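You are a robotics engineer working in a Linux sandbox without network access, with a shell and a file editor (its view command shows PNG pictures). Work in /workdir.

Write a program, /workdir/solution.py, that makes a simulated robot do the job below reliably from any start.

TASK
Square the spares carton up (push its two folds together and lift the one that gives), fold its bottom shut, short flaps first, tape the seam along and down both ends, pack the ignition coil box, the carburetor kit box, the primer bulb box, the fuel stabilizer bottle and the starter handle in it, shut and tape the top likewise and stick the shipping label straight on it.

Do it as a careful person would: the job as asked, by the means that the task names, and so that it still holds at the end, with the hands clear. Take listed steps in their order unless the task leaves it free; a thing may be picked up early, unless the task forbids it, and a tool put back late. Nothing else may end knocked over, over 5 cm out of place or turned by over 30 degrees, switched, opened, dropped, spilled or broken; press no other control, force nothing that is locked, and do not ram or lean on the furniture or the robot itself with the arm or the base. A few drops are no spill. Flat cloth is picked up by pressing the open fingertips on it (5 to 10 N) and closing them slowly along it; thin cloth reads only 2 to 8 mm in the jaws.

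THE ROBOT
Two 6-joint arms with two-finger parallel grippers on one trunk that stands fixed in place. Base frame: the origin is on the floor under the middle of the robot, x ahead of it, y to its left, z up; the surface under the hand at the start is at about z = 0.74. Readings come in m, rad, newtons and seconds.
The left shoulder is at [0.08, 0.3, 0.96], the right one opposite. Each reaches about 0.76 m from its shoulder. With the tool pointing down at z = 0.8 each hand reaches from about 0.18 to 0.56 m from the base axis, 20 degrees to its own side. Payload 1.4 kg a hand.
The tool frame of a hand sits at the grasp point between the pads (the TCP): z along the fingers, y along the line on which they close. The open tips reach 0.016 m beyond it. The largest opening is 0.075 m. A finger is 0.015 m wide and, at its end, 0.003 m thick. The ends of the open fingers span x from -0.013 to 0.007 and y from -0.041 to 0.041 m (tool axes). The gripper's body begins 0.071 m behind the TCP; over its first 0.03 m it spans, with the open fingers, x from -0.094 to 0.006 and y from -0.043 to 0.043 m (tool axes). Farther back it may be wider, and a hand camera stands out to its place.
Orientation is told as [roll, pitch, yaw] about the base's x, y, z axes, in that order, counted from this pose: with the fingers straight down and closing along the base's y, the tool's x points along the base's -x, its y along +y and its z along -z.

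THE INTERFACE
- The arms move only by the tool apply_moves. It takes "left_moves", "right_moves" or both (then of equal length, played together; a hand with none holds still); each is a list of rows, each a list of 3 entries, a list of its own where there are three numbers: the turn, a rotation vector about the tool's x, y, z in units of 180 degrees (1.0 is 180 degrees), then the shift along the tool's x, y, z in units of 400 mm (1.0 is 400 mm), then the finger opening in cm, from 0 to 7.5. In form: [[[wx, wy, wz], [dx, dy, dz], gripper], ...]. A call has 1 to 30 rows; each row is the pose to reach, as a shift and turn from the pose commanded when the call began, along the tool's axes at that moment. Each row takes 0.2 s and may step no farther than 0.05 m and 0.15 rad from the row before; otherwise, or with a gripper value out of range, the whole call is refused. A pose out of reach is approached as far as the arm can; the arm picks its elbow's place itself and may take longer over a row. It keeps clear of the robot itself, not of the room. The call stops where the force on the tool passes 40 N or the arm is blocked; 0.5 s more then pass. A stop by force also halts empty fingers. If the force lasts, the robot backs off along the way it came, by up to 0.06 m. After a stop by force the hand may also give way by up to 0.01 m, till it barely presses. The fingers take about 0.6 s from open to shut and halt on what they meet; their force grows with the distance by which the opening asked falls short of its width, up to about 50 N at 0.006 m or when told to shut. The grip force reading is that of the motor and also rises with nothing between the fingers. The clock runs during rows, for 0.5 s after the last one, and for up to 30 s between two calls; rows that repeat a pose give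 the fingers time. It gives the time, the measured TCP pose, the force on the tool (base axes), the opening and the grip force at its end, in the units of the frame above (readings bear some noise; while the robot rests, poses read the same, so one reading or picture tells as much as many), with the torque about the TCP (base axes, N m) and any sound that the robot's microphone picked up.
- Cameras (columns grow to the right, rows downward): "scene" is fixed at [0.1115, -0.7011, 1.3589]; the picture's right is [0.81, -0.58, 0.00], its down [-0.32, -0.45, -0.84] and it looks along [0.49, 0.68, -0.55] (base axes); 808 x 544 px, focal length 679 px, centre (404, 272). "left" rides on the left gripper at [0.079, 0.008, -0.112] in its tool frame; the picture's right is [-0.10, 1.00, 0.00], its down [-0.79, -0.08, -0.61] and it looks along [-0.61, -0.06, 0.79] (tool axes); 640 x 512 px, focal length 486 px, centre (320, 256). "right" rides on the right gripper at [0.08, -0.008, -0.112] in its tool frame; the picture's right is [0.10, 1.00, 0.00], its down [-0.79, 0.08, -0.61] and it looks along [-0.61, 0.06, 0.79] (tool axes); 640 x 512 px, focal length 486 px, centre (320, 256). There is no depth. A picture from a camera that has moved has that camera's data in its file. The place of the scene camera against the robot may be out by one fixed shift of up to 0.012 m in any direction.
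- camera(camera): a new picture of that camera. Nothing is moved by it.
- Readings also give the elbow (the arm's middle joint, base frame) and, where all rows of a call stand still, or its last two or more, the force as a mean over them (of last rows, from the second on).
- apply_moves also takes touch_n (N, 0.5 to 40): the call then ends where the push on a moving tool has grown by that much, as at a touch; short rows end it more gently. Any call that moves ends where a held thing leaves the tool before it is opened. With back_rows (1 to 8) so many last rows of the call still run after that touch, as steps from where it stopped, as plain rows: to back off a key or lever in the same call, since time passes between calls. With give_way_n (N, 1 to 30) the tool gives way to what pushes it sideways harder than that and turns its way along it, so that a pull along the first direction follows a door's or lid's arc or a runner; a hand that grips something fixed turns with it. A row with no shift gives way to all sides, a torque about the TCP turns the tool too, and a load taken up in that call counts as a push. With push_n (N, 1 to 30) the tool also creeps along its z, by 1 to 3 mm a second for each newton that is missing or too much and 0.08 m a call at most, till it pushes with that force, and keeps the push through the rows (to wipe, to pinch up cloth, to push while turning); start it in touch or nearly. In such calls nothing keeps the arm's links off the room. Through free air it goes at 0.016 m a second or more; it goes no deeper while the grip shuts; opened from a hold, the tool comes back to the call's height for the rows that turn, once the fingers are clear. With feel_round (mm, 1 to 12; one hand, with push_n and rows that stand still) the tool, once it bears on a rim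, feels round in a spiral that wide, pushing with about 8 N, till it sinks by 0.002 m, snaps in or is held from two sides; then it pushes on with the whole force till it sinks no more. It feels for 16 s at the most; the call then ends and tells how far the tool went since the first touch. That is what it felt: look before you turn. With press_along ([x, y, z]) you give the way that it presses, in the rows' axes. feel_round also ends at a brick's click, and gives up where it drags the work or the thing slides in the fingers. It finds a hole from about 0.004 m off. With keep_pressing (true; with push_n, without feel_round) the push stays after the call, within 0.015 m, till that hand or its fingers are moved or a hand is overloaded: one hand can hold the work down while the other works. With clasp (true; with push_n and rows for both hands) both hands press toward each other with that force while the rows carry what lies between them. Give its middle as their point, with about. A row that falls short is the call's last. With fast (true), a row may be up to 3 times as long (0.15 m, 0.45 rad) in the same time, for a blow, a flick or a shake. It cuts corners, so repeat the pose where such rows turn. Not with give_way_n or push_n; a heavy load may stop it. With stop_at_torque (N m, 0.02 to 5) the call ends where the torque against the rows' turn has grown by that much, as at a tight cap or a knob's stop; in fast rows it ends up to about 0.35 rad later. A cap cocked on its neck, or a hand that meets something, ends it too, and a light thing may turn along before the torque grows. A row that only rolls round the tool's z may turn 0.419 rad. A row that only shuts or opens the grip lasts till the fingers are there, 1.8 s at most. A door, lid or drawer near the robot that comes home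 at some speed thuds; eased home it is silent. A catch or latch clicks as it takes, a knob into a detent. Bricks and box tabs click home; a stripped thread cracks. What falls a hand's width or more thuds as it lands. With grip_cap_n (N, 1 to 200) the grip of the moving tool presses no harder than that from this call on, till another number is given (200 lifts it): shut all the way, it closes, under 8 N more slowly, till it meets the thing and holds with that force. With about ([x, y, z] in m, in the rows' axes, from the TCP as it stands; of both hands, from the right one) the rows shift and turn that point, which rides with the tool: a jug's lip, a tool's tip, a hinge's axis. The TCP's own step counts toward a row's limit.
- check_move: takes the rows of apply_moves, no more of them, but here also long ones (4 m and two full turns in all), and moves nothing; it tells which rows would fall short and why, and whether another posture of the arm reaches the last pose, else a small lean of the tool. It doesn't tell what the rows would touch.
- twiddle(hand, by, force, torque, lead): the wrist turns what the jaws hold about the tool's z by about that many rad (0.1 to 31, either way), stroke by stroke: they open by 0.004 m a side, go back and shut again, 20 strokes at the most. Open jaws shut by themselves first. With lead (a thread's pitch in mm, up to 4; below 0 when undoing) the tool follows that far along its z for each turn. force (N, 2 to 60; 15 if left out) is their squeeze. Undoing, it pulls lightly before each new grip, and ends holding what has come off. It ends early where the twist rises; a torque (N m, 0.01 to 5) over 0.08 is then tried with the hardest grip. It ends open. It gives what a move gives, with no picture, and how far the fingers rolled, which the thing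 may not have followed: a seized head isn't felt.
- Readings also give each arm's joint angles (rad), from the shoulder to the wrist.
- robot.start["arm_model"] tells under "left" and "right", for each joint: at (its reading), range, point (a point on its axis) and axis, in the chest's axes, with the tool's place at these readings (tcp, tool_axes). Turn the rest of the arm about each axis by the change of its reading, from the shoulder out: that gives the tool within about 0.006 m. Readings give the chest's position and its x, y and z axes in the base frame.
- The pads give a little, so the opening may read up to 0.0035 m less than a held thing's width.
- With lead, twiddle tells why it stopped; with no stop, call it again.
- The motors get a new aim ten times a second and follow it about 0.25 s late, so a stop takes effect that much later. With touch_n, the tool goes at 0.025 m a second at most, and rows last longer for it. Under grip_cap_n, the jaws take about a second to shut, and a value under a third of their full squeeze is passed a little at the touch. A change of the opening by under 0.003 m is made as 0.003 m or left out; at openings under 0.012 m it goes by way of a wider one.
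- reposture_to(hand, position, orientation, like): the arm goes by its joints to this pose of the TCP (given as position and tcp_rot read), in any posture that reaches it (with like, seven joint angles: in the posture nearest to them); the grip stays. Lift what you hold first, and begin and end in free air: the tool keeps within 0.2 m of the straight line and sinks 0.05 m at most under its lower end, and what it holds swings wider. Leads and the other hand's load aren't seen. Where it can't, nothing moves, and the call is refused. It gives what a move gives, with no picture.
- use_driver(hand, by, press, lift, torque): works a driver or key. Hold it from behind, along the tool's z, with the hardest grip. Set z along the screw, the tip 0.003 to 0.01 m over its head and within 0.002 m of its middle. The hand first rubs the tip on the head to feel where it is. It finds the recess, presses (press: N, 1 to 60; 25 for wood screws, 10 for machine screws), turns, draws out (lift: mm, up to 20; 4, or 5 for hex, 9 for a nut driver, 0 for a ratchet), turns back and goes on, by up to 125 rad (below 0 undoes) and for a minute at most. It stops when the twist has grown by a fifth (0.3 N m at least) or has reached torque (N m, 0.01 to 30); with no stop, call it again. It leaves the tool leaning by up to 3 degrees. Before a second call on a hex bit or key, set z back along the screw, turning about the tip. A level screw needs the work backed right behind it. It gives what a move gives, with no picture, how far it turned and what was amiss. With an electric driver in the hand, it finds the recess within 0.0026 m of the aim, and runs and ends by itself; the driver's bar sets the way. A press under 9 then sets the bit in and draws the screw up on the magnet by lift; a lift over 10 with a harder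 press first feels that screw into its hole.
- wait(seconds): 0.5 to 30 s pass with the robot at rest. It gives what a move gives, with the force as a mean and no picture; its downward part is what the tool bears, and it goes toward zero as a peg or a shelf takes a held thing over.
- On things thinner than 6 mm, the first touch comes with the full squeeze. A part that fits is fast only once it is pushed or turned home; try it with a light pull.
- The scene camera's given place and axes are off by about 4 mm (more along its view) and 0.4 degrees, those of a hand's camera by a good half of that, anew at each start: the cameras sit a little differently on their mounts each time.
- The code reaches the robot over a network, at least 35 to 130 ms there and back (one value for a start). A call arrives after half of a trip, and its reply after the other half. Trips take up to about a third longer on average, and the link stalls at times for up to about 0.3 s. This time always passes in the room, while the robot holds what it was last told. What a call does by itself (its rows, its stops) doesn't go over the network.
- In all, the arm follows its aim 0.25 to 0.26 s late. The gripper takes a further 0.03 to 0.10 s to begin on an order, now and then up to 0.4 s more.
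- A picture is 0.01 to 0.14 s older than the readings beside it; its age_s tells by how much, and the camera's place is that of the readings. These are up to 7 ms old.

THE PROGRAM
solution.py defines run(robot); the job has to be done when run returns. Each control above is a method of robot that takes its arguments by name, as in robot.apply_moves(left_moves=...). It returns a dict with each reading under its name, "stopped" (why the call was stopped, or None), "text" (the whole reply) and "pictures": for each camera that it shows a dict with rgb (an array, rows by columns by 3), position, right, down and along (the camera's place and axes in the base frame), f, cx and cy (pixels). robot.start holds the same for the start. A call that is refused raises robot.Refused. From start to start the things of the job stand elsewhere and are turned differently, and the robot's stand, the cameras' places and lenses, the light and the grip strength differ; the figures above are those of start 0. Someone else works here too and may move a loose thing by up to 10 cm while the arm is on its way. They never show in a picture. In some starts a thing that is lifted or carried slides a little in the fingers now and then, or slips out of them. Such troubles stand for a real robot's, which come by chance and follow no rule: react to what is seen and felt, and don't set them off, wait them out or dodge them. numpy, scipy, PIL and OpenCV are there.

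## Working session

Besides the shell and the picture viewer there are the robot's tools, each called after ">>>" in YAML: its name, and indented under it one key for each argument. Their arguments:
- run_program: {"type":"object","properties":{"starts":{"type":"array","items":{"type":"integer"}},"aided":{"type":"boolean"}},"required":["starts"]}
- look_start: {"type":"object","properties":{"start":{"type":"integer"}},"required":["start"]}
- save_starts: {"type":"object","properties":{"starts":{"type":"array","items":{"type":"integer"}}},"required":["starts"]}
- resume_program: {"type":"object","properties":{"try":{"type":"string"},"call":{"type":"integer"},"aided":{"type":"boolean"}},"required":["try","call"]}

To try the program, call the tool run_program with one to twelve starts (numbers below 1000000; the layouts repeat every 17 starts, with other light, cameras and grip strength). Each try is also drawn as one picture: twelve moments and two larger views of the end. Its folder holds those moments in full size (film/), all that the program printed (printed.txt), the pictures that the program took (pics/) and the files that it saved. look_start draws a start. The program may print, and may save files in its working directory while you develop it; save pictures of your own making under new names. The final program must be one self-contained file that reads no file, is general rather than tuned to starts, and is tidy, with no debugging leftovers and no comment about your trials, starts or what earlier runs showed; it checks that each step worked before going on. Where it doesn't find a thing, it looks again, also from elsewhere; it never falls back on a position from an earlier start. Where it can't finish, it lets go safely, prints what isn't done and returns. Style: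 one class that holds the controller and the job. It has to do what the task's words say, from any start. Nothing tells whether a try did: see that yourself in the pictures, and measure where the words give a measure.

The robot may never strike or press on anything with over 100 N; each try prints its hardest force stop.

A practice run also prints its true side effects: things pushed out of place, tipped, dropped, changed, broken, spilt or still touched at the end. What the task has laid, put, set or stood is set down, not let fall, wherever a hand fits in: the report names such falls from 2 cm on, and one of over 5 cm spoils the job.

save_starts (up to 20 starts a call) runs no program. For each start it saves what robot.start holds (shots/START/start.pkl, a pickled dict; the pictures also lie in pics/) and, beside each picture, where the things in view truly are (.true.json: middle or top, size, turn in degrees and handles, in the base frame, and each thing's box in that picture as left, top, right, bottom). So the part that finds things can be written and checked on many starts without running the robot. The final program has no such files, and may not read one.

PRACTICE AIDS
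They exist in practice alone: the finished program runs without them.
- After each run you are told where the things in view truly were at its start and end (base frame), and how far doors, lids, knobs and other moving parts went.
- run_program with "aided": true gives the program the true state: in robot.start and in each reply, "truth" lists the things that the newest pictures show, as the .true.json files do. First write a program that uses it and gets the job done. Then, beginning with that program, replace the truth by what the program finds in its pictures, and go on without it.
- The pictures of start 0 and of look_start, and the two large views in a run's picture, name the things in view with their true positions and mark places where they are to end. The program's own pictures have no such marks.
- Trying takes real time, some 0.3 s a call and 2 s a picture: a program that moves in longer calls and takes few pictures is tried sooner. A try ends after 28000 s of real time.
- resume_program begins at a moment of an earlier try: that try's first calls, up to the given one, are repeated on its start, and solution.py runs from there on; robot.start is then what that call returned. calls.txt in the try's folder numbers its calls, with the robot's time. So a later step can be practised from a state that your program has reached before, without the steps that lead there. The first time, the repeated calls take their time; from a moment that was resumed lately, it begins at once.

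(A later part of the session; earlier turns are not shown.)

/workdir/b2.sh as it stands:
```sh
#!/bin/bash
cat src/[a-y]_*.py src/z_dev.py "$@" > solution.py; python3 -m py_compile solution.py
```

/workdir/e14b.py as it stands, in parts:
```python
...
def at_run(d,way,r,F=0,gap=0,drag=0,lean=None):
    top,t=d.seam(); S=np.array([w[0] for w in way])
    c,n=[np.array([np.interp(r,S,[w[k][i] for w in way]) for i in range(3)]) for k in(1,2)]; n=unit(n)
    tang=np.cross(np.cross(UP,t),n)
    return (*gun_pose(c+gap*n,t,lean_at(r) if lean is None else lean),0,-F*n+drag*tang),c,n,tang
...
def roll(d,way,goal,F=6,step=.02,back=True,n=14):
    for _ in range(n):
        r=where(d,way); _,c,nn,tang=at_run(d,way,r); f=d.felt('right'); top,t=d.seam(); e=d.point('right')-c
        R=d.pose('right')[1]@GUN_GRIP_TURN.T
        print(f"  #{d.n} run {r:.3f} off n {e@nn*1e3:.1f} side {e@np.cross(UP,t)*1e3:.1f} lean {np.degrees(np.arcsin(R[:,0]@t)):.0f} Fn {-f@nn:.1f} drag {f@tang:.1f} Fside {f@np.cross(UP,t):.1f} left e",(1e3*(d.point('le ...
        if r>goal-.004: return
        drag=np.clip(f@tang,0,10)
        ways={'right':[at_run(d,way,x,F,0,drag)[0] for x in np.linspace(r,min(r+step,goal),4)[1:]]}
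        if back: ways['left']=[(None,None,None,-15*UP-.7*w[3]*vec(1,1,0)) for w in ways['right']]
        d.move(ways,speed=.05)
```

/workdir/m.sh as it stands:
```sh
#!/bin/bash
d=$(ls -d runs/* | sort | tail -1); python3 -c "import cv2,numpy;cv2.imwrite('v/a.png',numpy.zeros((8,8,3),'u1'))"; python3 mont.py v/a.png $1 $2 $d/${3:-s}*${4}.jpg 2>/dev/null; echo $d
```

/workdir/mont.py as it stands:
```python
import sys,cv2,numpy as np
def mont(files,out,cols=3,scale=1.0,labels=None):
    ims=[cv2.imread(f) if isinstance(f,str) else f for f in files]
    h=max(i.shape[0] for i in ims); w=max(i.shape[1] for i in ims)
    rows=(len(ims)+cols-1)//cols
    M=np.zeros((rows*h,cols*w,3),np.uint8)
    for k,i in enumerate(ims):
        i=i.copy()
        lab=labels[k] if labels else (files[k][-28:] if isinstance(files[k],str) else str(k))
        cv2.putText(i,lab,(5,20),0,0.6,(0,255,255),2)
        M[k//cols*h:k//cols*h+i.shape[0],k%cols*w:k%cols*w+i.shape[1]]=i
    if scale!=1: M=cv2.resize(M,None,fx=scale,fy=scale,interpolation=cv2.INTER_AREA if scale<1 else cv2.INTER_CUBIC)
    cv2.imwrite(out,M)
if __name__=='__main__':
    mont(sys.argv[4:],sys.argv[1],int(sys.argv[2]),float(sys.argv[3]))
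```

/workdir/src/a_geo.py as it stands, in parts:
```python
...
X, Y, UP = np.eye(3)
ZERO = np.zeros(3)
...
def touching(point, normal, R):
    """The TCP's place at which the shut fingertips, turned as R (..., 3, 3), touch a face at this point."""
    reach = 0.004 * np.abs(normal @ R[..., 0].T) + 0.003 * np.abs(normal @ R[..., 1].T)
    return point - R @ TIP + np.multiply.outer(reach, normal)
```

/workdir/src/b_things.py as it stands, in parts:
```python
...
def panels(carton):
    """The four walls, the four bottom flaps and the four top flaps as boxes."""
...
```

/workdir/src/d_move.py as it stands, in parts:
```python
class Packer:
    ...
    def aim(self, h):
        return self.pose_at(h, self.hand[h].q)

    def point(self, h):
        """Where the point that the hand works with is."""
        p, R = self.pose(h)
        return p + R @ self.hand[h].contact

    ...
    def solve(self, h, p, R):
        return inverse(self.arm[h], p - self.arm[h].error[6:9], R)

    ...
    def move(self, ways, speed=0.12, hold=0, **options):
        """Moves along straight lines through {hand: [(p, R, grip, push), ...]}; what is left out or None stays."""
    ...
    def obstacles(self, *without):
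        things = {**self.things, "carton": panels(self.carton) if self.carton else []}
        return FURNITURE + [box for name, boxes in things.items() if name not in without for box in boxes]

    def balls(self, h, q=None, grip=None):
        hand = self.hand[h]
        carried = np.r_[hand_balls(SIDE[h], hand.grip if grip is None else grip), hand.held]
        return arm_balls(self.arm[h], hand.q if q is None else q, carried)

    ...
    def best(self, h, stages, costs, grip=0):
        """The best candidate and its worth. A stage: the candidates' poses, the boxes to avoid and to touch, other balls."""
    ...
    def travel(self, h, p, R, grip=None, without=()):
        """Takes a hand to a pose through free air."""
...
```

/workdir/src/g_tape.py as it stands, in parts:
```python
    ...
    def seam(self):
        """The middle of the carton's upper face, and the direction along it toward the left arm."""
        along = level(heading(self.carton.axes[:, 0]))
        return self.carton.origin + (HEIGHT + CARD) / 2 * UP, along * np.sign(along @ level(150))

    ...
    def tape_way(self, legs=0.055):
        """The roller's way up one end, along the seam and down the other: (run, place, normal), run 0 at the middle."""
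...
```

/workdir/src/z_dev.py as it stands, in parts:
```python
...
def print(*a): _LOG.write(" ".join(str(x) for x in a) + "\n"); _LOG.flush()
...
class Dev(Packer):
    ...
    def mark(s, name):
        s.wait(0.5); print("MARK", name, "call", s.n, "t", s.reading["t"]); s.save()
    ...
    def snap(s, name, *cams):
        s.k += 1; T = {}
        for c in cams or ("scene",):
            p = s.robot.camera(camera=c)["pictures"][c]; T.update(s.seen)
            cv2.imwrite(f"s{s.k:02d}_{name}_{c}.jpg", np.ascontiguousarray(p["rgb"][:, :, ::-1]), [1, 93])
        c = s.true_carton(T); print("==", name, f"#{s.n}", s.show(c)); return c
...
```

>>> resume_program:
  try: "028_start3"
  call: 215
  aided: true

```text
start 3: the program ran to its end; ended at 319 s after 37 calls; force stops 0; side effects: spares carton back bottom is still touched; spares carton front bottom is still touched; spares gun is still touched; picture: runs/030_start3/film.png
truly, at the start (base frame, m): spares carton middle [0.357, 0.124, 0.742], turned -76.0 degrees; ignition coil box middle [0.568, 0.298, 0.758], turned -24.0 degrees; spares carton inside top [0.316, 0.114, 0.818], turned -76.0 degrees; carburetor kit box middle [0.275, 0.443, 0.752], turned 23.0 degrees; primer bulb box middle [0.443, 0.494, 0.756], turned -74.0 degrees; fuel stabilizer bottle middle [0.397, 0.355, 0.753], turned -61.0 degrees; starter handle middle [0.289, 0.322, 0.75], turned -93.0 degrees; shipping label middle [0.549, -0.338, 0.815], turned -63.0 degrees; spares carton back bottom flap middle [0.308, -0.042, 0.751], turned to 0.0 degrees (shut 90.0, open 0.0); spares carton right bottom flap middle [0.319, -0.071, 0.744], turned to -0.0 degrees (shut 90.0, open 0.0); spares carton front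 bottom flap middle [0.273, 0.103, 0.742], turned to 0.0 degrees (shut 90.0, open 0.0); spares carton back wall middle [0.392, -0.022, 0.751], turned to 178.0 degrees (shut 90.0, open 0.0); spares carton left bottom flap middle [0.27, 0.134, 0.748], turned to 0.0 degrees (shut 90.0, open 0.0); spares carton right wall middle [0.399, -0.052, 0.744], turned to 2.0 degrees (shut 90.0, open 0.0); spares carton left wall middle [0.35, 0.153, 0.748], turned to 2.0 degrees (shut 90.0, open 0.0); spares carton back top flap middle [0.476, -0.002, 0.751], turned to 0.0 degrees (shut 90.0, open 0.0)
truly, at the end (base frame, m): spares carton middle [0.368, -0.093, 0.864], turned -34.0 degrees; ignition coil box middle [0.568, 0.298, 0.758], turned -24.0 degrees; spares carton inside top [0.411, -0.03, 0.906], turned -34.0 degrees; primer bulb box middle [0.443, 0.494, 0.756], turned -74.0 degrees; shipping label middle [0.549, -0.338, 0.815], turned -63.0 degrees; spares carton left bottom flap middle [0.356, 0.006, 0.907], turned to 91.2 degrees (shut 90.0, open 0.0); spares carton left wall middle [0.325, 0.028, 0.864], turned to 87.6 degrees (shut 90.0, open 0.0); red tape gun middle [0.424, -0.032, 1.076], turned -37.0 degrees; spares carton front bottom flap middle [0.389, -0.062, 0.912], turned to 90.4 degrees (shut 90.0, open 0.0); spares carton back bottom flap middle [0.438, -0.001, 0.912], turned to 90.4 degrees (shut 90.0, open 0.0); spares carton back wall middle [0.459, 0.03, 0.864], turned to 92.4 degrees (shut 90.0, open 0.0); spares carton left top flap middle [0.326, 0.028, 0.781], turned to 1.0 degrees (shut 90.0, open 0.0); spares carton right bottom flap middle [0.471, -0.069, 0.906], turned to 93.3 degrees (shut 90.0, open 0.0); spares carton front top flap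 middle [0.369, -0.092, 0.778], turned to 2.1 degrees (shut 90.0, open 0.0); spares carton right wall middle [0.502, -0.092, 0.864], turned to 87.6 degrees (shut 90.0, open 0.0); spares carton right top flap middle [0.502, -0.092, 0.782], turned to 0.2 degrees (shut 90.0, open 0.0)
truly, parts that move: spares carton back bottom flap turns from 90 (shut) to 0 (open) degrees: 0 at the start, 0 to 90.4 on the way, 90.4 at the end; spares carton right bottom flap turns from 90 (shut) to 0 (open) degrees: -0 at the start, -0 to 93.3 on the way, 93.3 at the end; spares carton front bottom flap turns from 90 (shut) to 0 (open) degrees: 0 at the start, 0 to 90.4 on the way, 90.4 at the end; spares carton back wall turns from 90 (shut) to 0 (open) degrees: 178 at the start, 92.3 to 178 on the way, 92.4 at the end; spares carton left bottom flap turns from 90 (shut) to 0 (open) degrees: 0 at the start, 0 to 91.2 on the way, 91.2 at the end; spares carton right wall turns from 90 (shut) to 0 (open) degrees: 2 at the start, 2 to 87.7 on the way, 87.6 at the end; spares carton left wall turns from 90 (shut) to 0 (open) degrees: 2 at the start, 2 to 87.6 on the way, 87.6 at the end; spares carton back top flap turns from 90 (shut) to 0 (open) degrees: 0 at the start, -0.3 to 0 on the way, -0.1 at the end
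```

```bash
cd /workdir; ./m.sh 4 0.6; cat $(ls -d runs/* | tail -1)/log.txt | cut -c1-200
```

```text
runs/030_start3
  #221 t=284.9 r pt [ 0.426 -0.395  0.745] e [-1.5  0.3 -2.1] deg [-0.1  0.1 -0.1] F [0.2, -1.4, 0.6] w 0.022 52.1
== gripped #222 at [ 0.413 -0.029  0.864] x -34.7 z [ 0. -0. -1.] skew 88 bot [53 93 52 91] top [? ? 0 ?]
  #223 t=285.9 r pt [ 0.45  -0.208  0.777] e [-3.4  1.4 -3.9] deg [ 0.5  1.1 -0.2] F [-0.4, -0.7, -5.7] w 0.022 52.3
== up1 #224 at [ 0.413 -0.029  0.864] x -34.7 z [ 0. -0. -1.] skew 88 bot [53 93 52 91] top [? ? 0 ?]
== lift #226 at [ 0.413 -0.029  0.864] x -34.7 z [ 0. -0. -1.] skew 88 bot [53 93 52 91] top [? ? 0 ?]
{'name': 'red tape gun', 'centre': [0.409, -0.353, 0.871], 'size': [0.307, 0.125, 0.058], 'yaw': 90.0, 'tilt': 0, 'foot_top_z': [0.841, 0.9], 'handles': [[0.427, -0.447, 0.871]]} [ 0.4263 -0.3923  0.8
  #228 t=294.1 l pt [0.353 0.012 0.92 ] e [-3.4  1.9  3.6] deg [0.5 0.3 0.2] F [-2.0, 3.3, 21.2] w 0.0409 0.1
== held #230 at [ 0.411 -0.029  0.864] x -34.1 z [ 0. -0. -1.] skew 87 bot [90 93 90 91] top [1 ? 0 ?]
MARK held call 231 t 295.3
[-0.183 -0.134 -0.123 -0.113 -0.102  0.102  0.113  0.123  0.134  0.183]
== pre #235 at [ 0.411 -0.029  0.864] x -34.2 z [-0. -0. -1.] skew 88 bot [90 93 90 91] top [1 ? ? 1]
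MARK pre call 236 t 303.8
  #237 t=305.2 l pt [0.353 0.012 0.919] e [-3.8  1.7  3.1] deg [0.4 0.4 0.2] F [-1.5, 2.1, 21.2] w 0.0409 0.1
  #237 t=305.2 r pt [ 0.517 -0.101  0.853] e [ 6.2 -4.7 -6.1] deg [-0.5  0.  -0.7] F [1.9, -0.3, -4.1] w 0.022 51.6
  #238 t=307.0 l pt [0.354 0.01  0.922] e [-2.5  0.3  5.5] deg [-0.   0.1  0.3] F [-4.5, 4.3, 21.2] w 0.0409 0.1
  #238 t=307.0 r pt [ 0.517 -0.1    0.852] e [ 6.  -3.9 -6.2] deg [-0.4 -0.1 -0.7] F [5.5, -4.0, -4.4] w 0.022 52.1
== t0 #239 at [ 0.411 -0.029  0.864] x -34.2 z [-0.  0. -1.] skew 88 bot [90 93 90 91] top [? ? ? 1]
MARK t0 call 240 t 308.1
  #240 run -0.183 off n 7.3 side -0.2 lean 5 Fn 6.3 drag 0.5 Fside 1.1 left e [ 1. -2.  2.] 0.022
  TEXT 241 ['heard: rip']
  #241 run -0.172 off n 6.6 side 0.9 lean 5 Fn 6.2 drag 1.7 Fside 1.6 left e [ 1. -1.  2.] 0.022
  TEXT 242 ['heard: rip']
  #242 run -0.156 off n 6.9 side -2.3 lean 5 Fn 6.0 drag 2.3 Fside 2.0 left e [ 1. -1.  2.] 0.022
  TEXT 243 ['heard: rip']
  #243 run -0.116 off n -4.3 side -7.2 lean 5 Fn 3.0 drag 3.1 Fside 1.7 left e [ 1. -2.  2.] 0.022
== t1 #244 at [ 0.411 -0.029  0.864] x -34.1 z [ 0.  0. -1.] skew 88 bot [90 93 90 91] top [2 ? ? 1]
  #244 run -0.116 off n -4.3 side -7.2 lean 5 Fn 3.0 drag 3.1 Fside 1.7 left e [ 1. -2.  2.] 0.022
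  TEXT 245 ['heard: rip']
  #245 run -0.053 off n -3.4 side 4.4 lean -1 Fn 8.3 drag -1.3 Fside -0.7 left e [ 0. -2.  1.] 0.022
== t2 #247 at [ 0.411 -0.03   0.864] x -34.1 z [ 0. -0. -1.] skew 88 bot [90 93 90 91] top [2 0 ? 1]
  #247 run -0.053 off n -3.4 side 4.4 lean -1 Fn 8.3 drag -1.3 Fside -0.7 left e [ 0. -2.  1.] 0.022
  TEXT 248 ['heard: rip']
  #248 run -0.040 off n -2.5 side 0.8 lean -19 Fn 5.6 drag 0.6 Fside 0.4 left e [-1. -2. -0.] 0.022
  TEXT 249 ['heard: rip']
  #249 run -0.020 off n -1.9 side -0.8 lean -20 Fn 6.0 drag 0.7 Fside 0.1 left e [-1. -2. -0.] 0.022
== t3 #251 at [ 0.411 -0.03   0.864] x -34.2 z [ 0. -0. -1.] skew 88 bot [90 93 90 91] top [2 0 ? 1]
MARK half call 252 t 319.1
['red tape gun']
```

View /workdir/v/a.png

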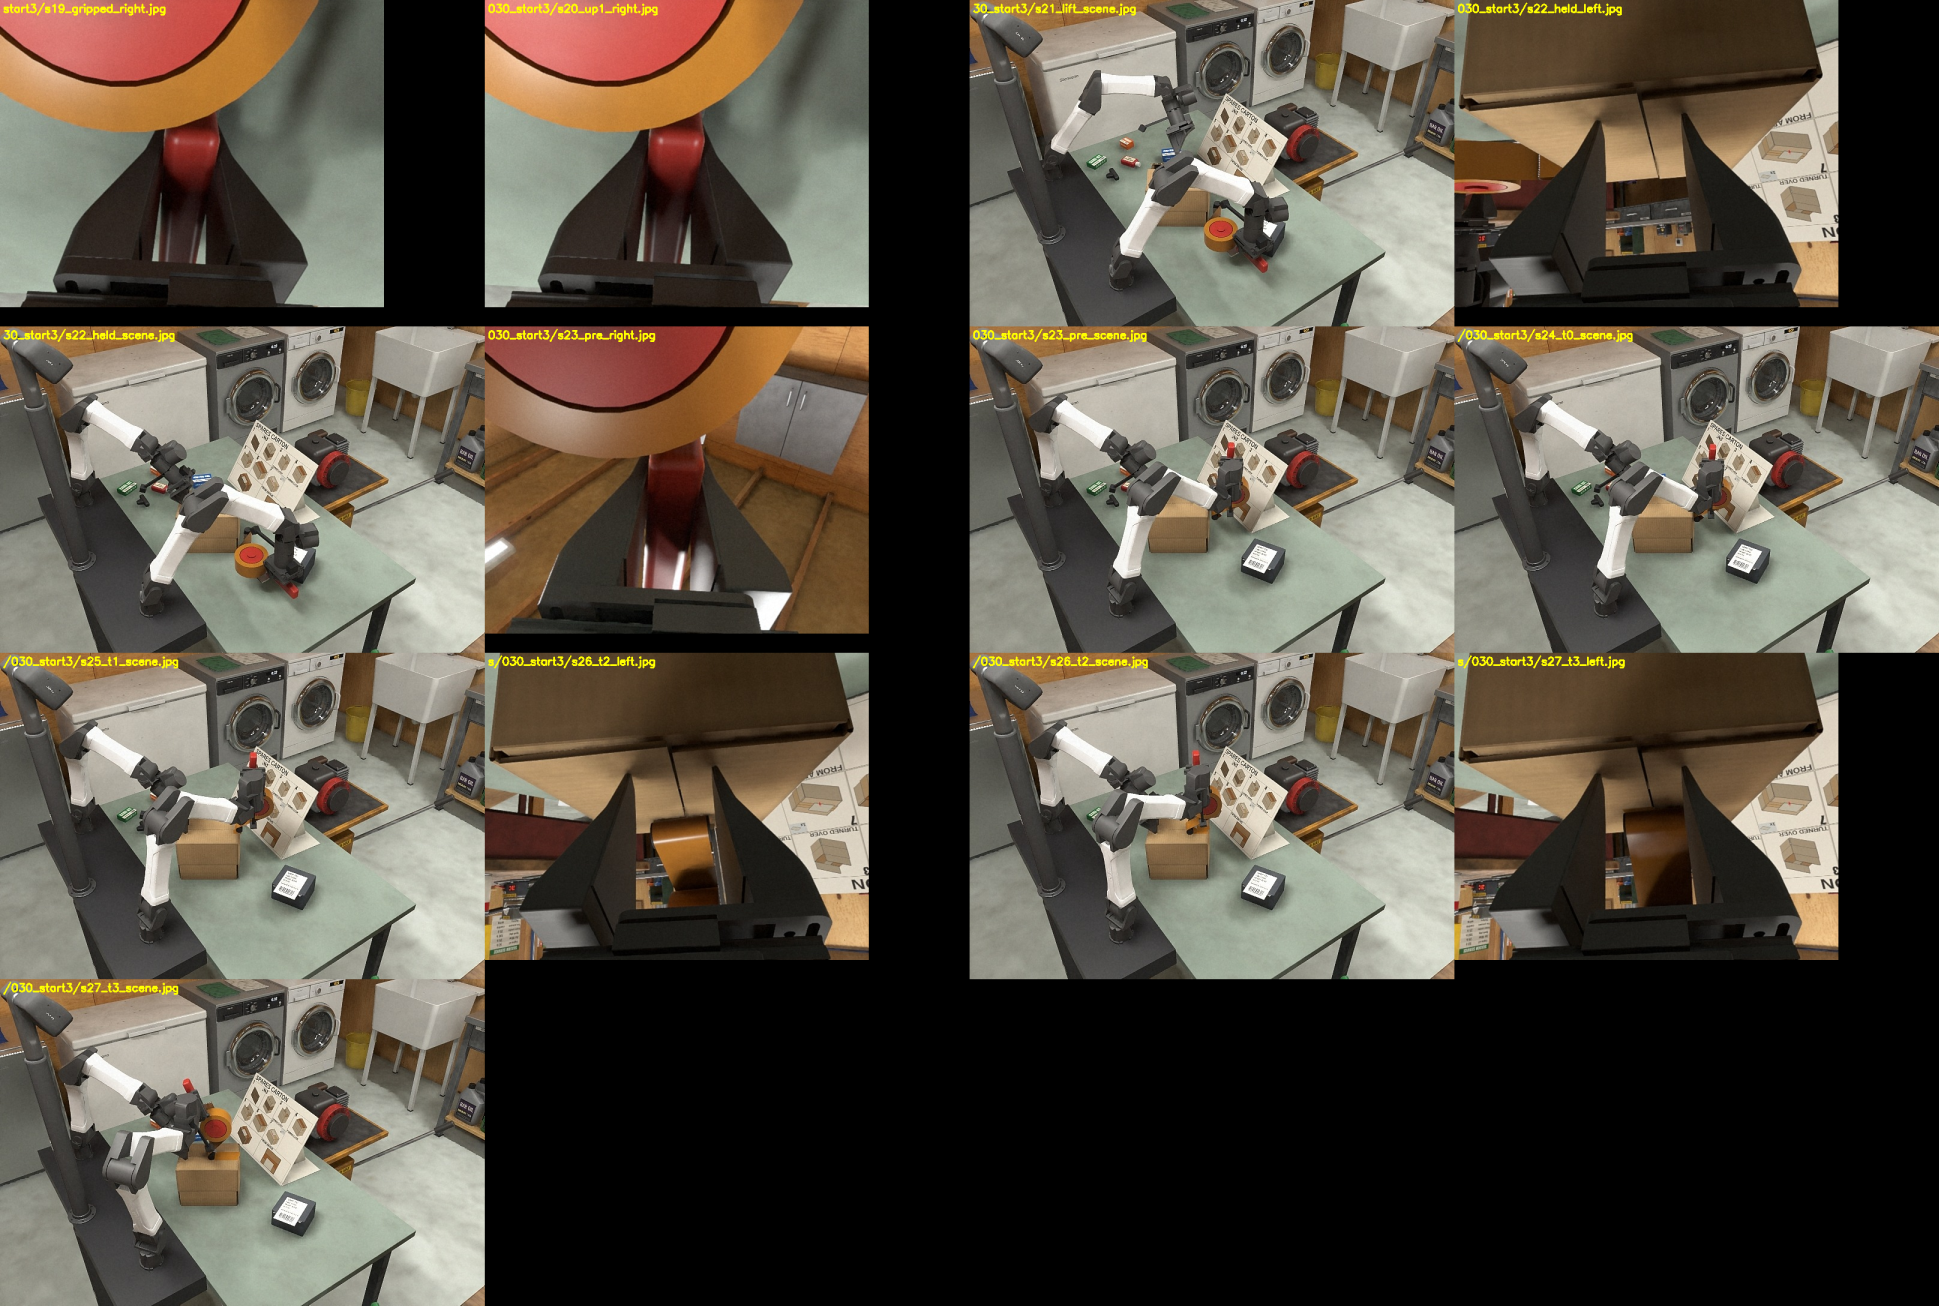

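```bash
cd /workdir
python3 - <<'E'
import cv2,numpy as np
a=cv2.imread('runs/030_start3/s27_t3_scene.jpg')[150:400,250:500]; b=cv2.imread('runs/030_start3/s26_t2_scene.jpg')[150:400,250:500]
cv2.imwrite('v/a.png',cv2.resize(np.hstack([b,a]),None,fx=3,fy=3,interpolation=cv2.INTER_CUBIC))
E
```

```text
(no output)
```

View /workdir/v/a.png

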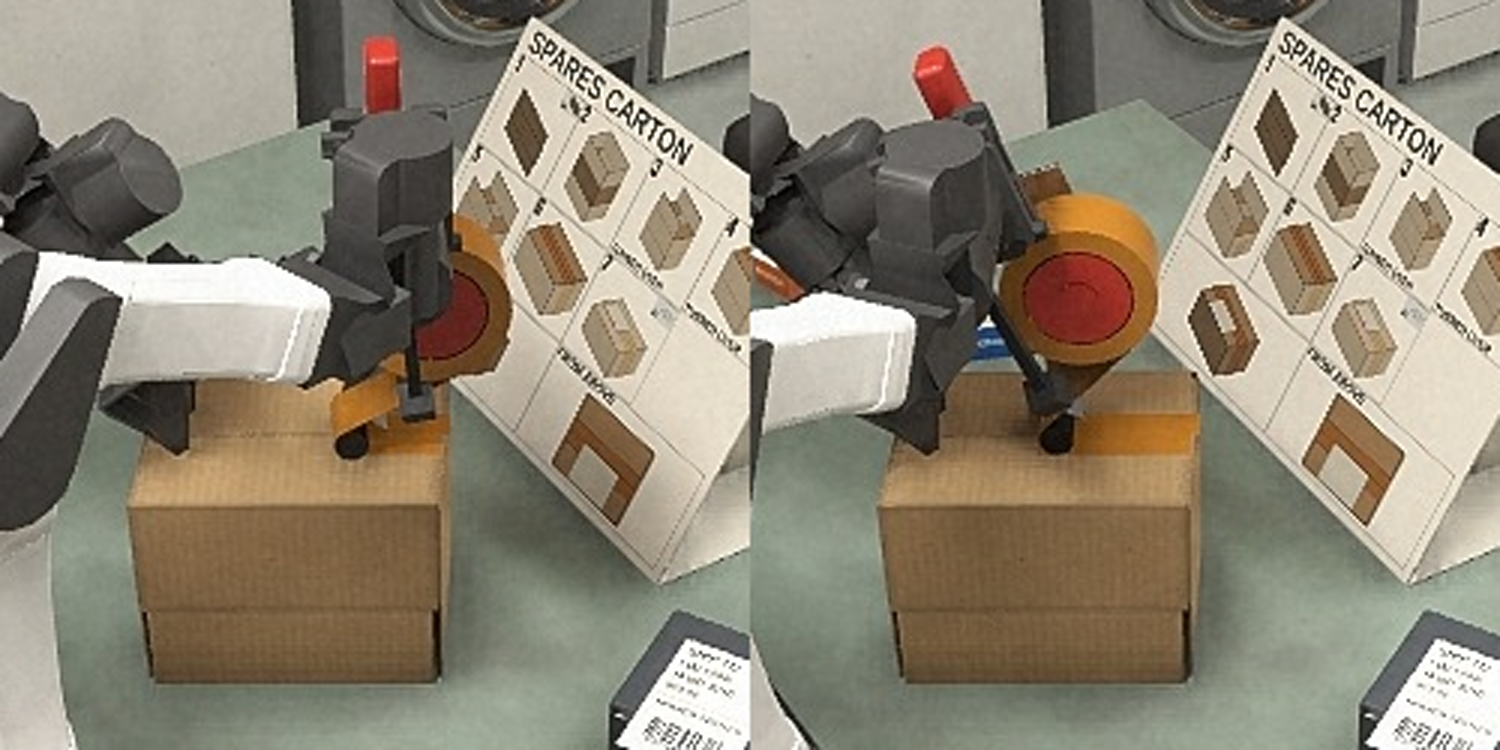

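```bash
cd /workdir; cat > e16.py <<'E'
def run(robot):
    d=Dev(robot,state=('030_start3',252)); way=d.tape_way(); S=[w[0] for w in way]; top,t=d.seam(); side=np.cross(t,UP); print(side)
    p,R=d.aim('left')
    d.move({'left':[(p,R,None,ZERO),(p+.04*UP+.02*t,)]},speed=.05); d.snap('free','scene','left')
    spot=top+.055*side-.03*t; T=d.turns; boxes=d.obstacles('carton')
    others=[d.balls('right',d.solve('right',*at_run(d,way,r)[0][:2])[0]) for r in(-.02,.03,.08,.12,.18)]
    P=touching(spot,UP,T); k,w=d.best('left',[(P,T,boxes,panels(d.carton),o) for o in others]+[(P+.03*UP,T,boxes,panels(d.carton),others[0])],.5*(1+T[:,2,2])); print(k,w,T[k][:,2])
    d.travel('left',P[k]+.03*UP,T[k],0); d.move({'left':[(P[k],),(None,None,None,-12*UP)]},speed=.05); d.l0=d.point('left'); d.snap('aside','scene','left'); d.mark('aside')
    roll(d,way,.09,F=5); d.snap('t4','scene','left')
    roll(d,way,.14,F=3,step=.012); d.snap('t5','scene','left')
    roll(d,way,.18,F=5,step=.015); d.snap('t6','scene','left'); d.mark('end')
    for g in(-45,-40,-35,-30,-25):
        w=at_run(d,way,.18,5,lean=g)[0]; d.move({'right':[w]},speed=.05); print(g); roll(d,way,-1)
    d.snap('t7','scene')
    d.move({'right':[at_run(d,way,.18,0,lean=-25,gap=.01)[0]]},speed=.03); roll(d,way,-1)
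    d.move({'right':[at_run(d,way,.18,0,lean=-25,gap=.04)[0]]},speed=.03); roll(d,way,-1); d.snap('t8','scene','left')
E
sed -i 's/-15\*UP-.7/d.hand["left"].push[2]*UP-.7/' e14b.py; ./b2.sh e14b.py e16.py
```

```text
(no output)
```

>>> resume_program:
  try: "030_start3"
  call: 252
  aided: true

```text
start 3: the program ran to its end; ended at 351 s after 33 calls; force stops 0; side effects: spares carton back bottom is still touched; spares gun is still touched; picture: runs/031_start3/film.png
truly, at the start (base frame, m): spares carton middle [0.357, 0.124, 0.742], turned -76.0 degrees; ignition coil box middle [0.568, 0.298, 0.758], turned -24.0 degrees; spares carton inside top [0.316, 0.114, 0.818], turned -76.0 degrees; carburetor kit box middle [0.275, 0.443, 0.752], turned 23.0 degrees; primer bulb box middle [0.443, 0.494, 0.756], turned -74.0 degrees; fuel stabilizer bottle middle [0.397, 0.355, 0.753], turned -61.0 degrees; starter handle middle [0.289, 0.322, 0.75], turned -93.0 degrees; shipping label middle [0.549, -0.338, 0.815], turned -63.0 degrees; spares carton back bottom flap middle [0.308, -0.042, 0.751], turned to 0.0 degrees (shut 90.0, open 0.0); spares carton right bottom flap middle [0.319, -0.071, 0.744], turned to -0.0 degrees (shut 90.0, open 0.0); spares carton front bottom flap middle [0.273, 0.103, 0.742], turned to 0.0 degrees (shut 90.0, open 0.0); spares carton back wall middle [0.392, -0.022, 0.751], turned to 178.0 degrees (shut 90.0, open 0.0); spares carton left bottom flap middle [0.27, 0.134, 0.748], turned to 0.0 degrees (shut 90.0, open 0.0); spares carton right wall middle [0.399, -0.052, 0.744], turned to 2.0 degrees (shut 90.0, open 0.0); spares carton left wall middle [0.35, 0.153, 0.748], turned to 2.0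 degrees (shut 90.0, open 0.0); spares carton back top flap middle [0.476, -0.002, 0.751], turned to 0.0 degrees (shut 90.0, open 0.0)
truly, at the end (base frame, m): spares carton middle [0.364, -0.093, 0.864], turned -35.0 degrees; ignition coil box middle [0.568, 0.298, 0.758], turned -24.0 degrees; spares carton inside top [0.408, -0.031, 0.906], turned -35.0 degrees; primer bulb box middle [0.443, 0.494, 0.756], turned -74.0 degrees; shipping label middle [0.549, -0.338, 0.815], turned -63.0 degrees; spares carton back bottom flap middle [0.436, -0.003, 0.912], turned to 90.4 degrees (shut 90.0, open 0.0); spares carton back wall middle [0.458, 0.029, 0.864], turned to 92.4 degrees (shut 90.0, open 0.0); red tape gun middle [0.242, 0.074, 0.998], turned -41.0 degrees; spares carton right bottom flap middle [0.468, -0.071, 0.906], turned to 93.3 degrees (shut 90.0, open 0.0); spares carton left bottom flap middle [0.354, 0.006, 0.907], turned to 91.1 degrees (shut 90.0, open 0.0); spares carton front bottom flap middle [0.386, -0.062, 0.912], turned to 90.3 degrees (shut 90.0, open 0.0); spares carton right wall middle [0.498, -0.094, 0.864], turned to 87.6 degrees (shut 90.0, open 0.0); spares carton left wall middle [0.324, 0.029, 0.864], turned to 87.6 degrees (shut 90.0, open 0.0); spares carton back top flap middle [0.459, 0.031, 0.778], turned to -3.6 degrees (shut 90.0, open 0.0); spares carton right top flap middle [0.498, -0.094, 0.781], turned to 0.2 degrees (shut 90.0, open 0.0); spares carton left top flap middle [0.324, 0.029, 0.781], turned to 1.0 degrees (shut 90.0, open 0.0)
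truly, parts that move: spares carton back bottom flap turns from 90 (shut) to 0 (open) degrees: 0 at the start, 0 to 90.4 on the way, 90.4 at the end; spares carton right bottom flap turns from 90 (shut) to 0 (open) degrees: -0 at the start, -0 to 93.3 on the way, 93.3 at the end; spares carton front bottom flap turns from 90 (shut) to 0 (open) degrees: 0 at the start, 0 to 90.4 on the way, 90.3 at the end; spares carton back wall turns from 90 (shut) to 0 (open) degrees: 178 at the start, 92.3 to 178 on the way, 92.4 at the end; spares carton left bottom flap turns from 90 (shut) to 0 (open) degrees: 0 at the start, 0 to 91.2 on the way, 91.1 at the end; spares carton right wall turns from 90 (shut) to 0 (open) degrees: 2 at the start, 2 to 87.7 on the way, 87.6 at the end; spares carton left wall turns from 90 (shut) to 0 (open) degrees: 2 at the start, 2 to 87.6 on the way, 87.6 at the end; spares carton back top flap turns from 90 (shut) to 0 (open) degrees: 0 at the start, -3.6 to 0 on the way, -3.6 at the end
```

```bash
cd /workdir; ./m.sh 4 0.6; cat $(ls -d runs/* | tail -1)/log.txt | cut -c1-200
```

```text
runs/031_start3
[ 0.5605  0.8282 -0.    ]
  STOP 253 ['left hand out of reach, approached as far as the arm can: row 6 (row 6: the arm would meet the other arm; short by 0.015 m and 0.052 rad)']
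== free #255 at [ 0.411 -0.03   0.864] x -34.1 z [ 0.  0. -1.] skew 88 bot [90 93 90 91] top [2 0 0 1]
4669 1.2211165048539478 [ 0.052  -0.5366 -0.8422]
== aside #259 at [ 0.409 -0.029  0.864] x -35.3 z [ 0.  0. -1.] skew 88 bot [90 93 90 91] top [3 0 -2 1]
MARK aside call 260 t 328.3
  #260 run -0.017 off n -8.7 side 2.7 lean -19 Fn 0.2 drag -0.1 Fside -0.3 left e [-0. -0.  0.] 0.022
  TEXT 261 ['heard: rip']
  #261 run 0.007 off n -3.3 side 4.2 lean -24 Fn 7.0 drag -0.9 Fside -2.7 left e [-0. -0.  0.] 0.022
  TEXT 262 ['heard: rip']
  #262 run 0.031 off n -3.2 side 6.2 lean -29 Fn 8.5 drag -2.0 Fside -4.9 left e [-0. -0.  0.] 0.022
  TEXT 263 ['heard: rip']
  #263 run 0.058 off n -2.9 side 7.9 lean -34 Fn 9.0 drag -3.6 Fside -6.6 left e [0. 0. 0.] 0.022
  TEXT 264 ['heard: rip']
  #264 run 0.084 off n -1.7 side 9.7 lean -39 Fn 9.9 drag -4.6 Fside -8.4 left e [0. 0. 0.] 0.022
  #265 run 0.097 off n -1.5 side 9.5 lean -42 Fn 8.3 drag -4.5 Fside -7.3 left e [ 0.  0. -0.] 0.022
== t4 #267 at [ 0.409 -0.029  0.864] x -35.4 z [-0. -0. -1.] skew 88 bot [90 93 90 91] top [? 0 -2 1]
  #267 run 0.097 off n -1.5 side 9.5 lean -42 Fn 8.3 drag -4.5 Fside -7.3 left e [ 0.  0. -0.] 0.022
  #268 run 0.149 off n -4.1 side 29.4 lean -45 Fn 5.1 drag -0.1 Fside -6.9 left e [-1. -1. -0.] 0.022
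== t5 #270 at [ 0.409 -0.03   0.864] x -35.1 z [ 0.  0. -1.] skew 88 bot [90 93 90 91] top [? 0 -2 1]
  #270 run 0.149 off n -4.1 side 29.4 lean -45 Fn 5.1 drag -0.1 Fside -6.9 left e [-1. -1. -0.] 0.022
  #271 run 0.174 off n -8.4 side 31.3 lean -53 Fn 8.9 drag 0.5 Fside -9.2 left e [-3. -1. -2.] 0.022
  #272 run 0.183 off n -7.8 side 32.8 lean -53 Fn 9.7 drag 1.9 Fside -10.1 left e [-3. -1. -2.] 0.022
== t6 #274 at [ 0.408 -0.03   0.864] x -35.2 z [-0.  0. -1.] skew 88 bot [90 93 90 91] top [? 0 -3 1]
MARK end call 275 t 343.4
-45
  #276 run 0.183 off n -9.7 side 29.0 lean -46 Fn 8.8 drag 2.1 Fside -9.4 left e [-3. -1. -2.] 0.022
-40
  #277 run 0.183 off n -9.2 side 27.8 lean -40 Fn 9.5 drag 4.8 Fside -11.4 left e [-3. -1. -2.] 0.022
  TEXT 278 ['heard: snap']
-35
  #278 run 0.183 off n -7.3 side 24.8 lean -36 Fn 9.0 drag 5.8 Fside -11.4 left e [-3. -1. -2.] 0.022
-30
  #279 run 0.183 off n -6.1 side 19.0 lean -31 Fn 9.0 drag 9.7 Fside -13.7 left e [-3. -1. -2.] 0.022
-25
  #280 run 0.180 off n -4.5 side 12.2 lean -25 Fn 7.7 drag 9.3 Fside -11.6 left e [-3. -1. -2.] 0.022
== t7 #281 at [ 0.408 -0.03   0.864] x -35.2 z [-0.  0. -1.] skew 88 bot [90 93 90 ?] top [4 0 -3 1]
  #282 run 0.183 off n 25.5 side 16.9 lean -22 Fn 5.1 drag 8.5 Fside -12.8 left e [-2. -0. -1.] 0.022
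  #283 run 0.183 off n 55.4 side 19.3 lean -22 Fn 5.6 drag 9.2 Fside -14.9 left e [-3. -0. -1.] 0.022
== t8 #285 at [ 0.408 -0.03   0.864] x -35.2 z [-0.  0. -1.] skew 88 bot [90 93 90 91] top [? 0 -3 1]
```

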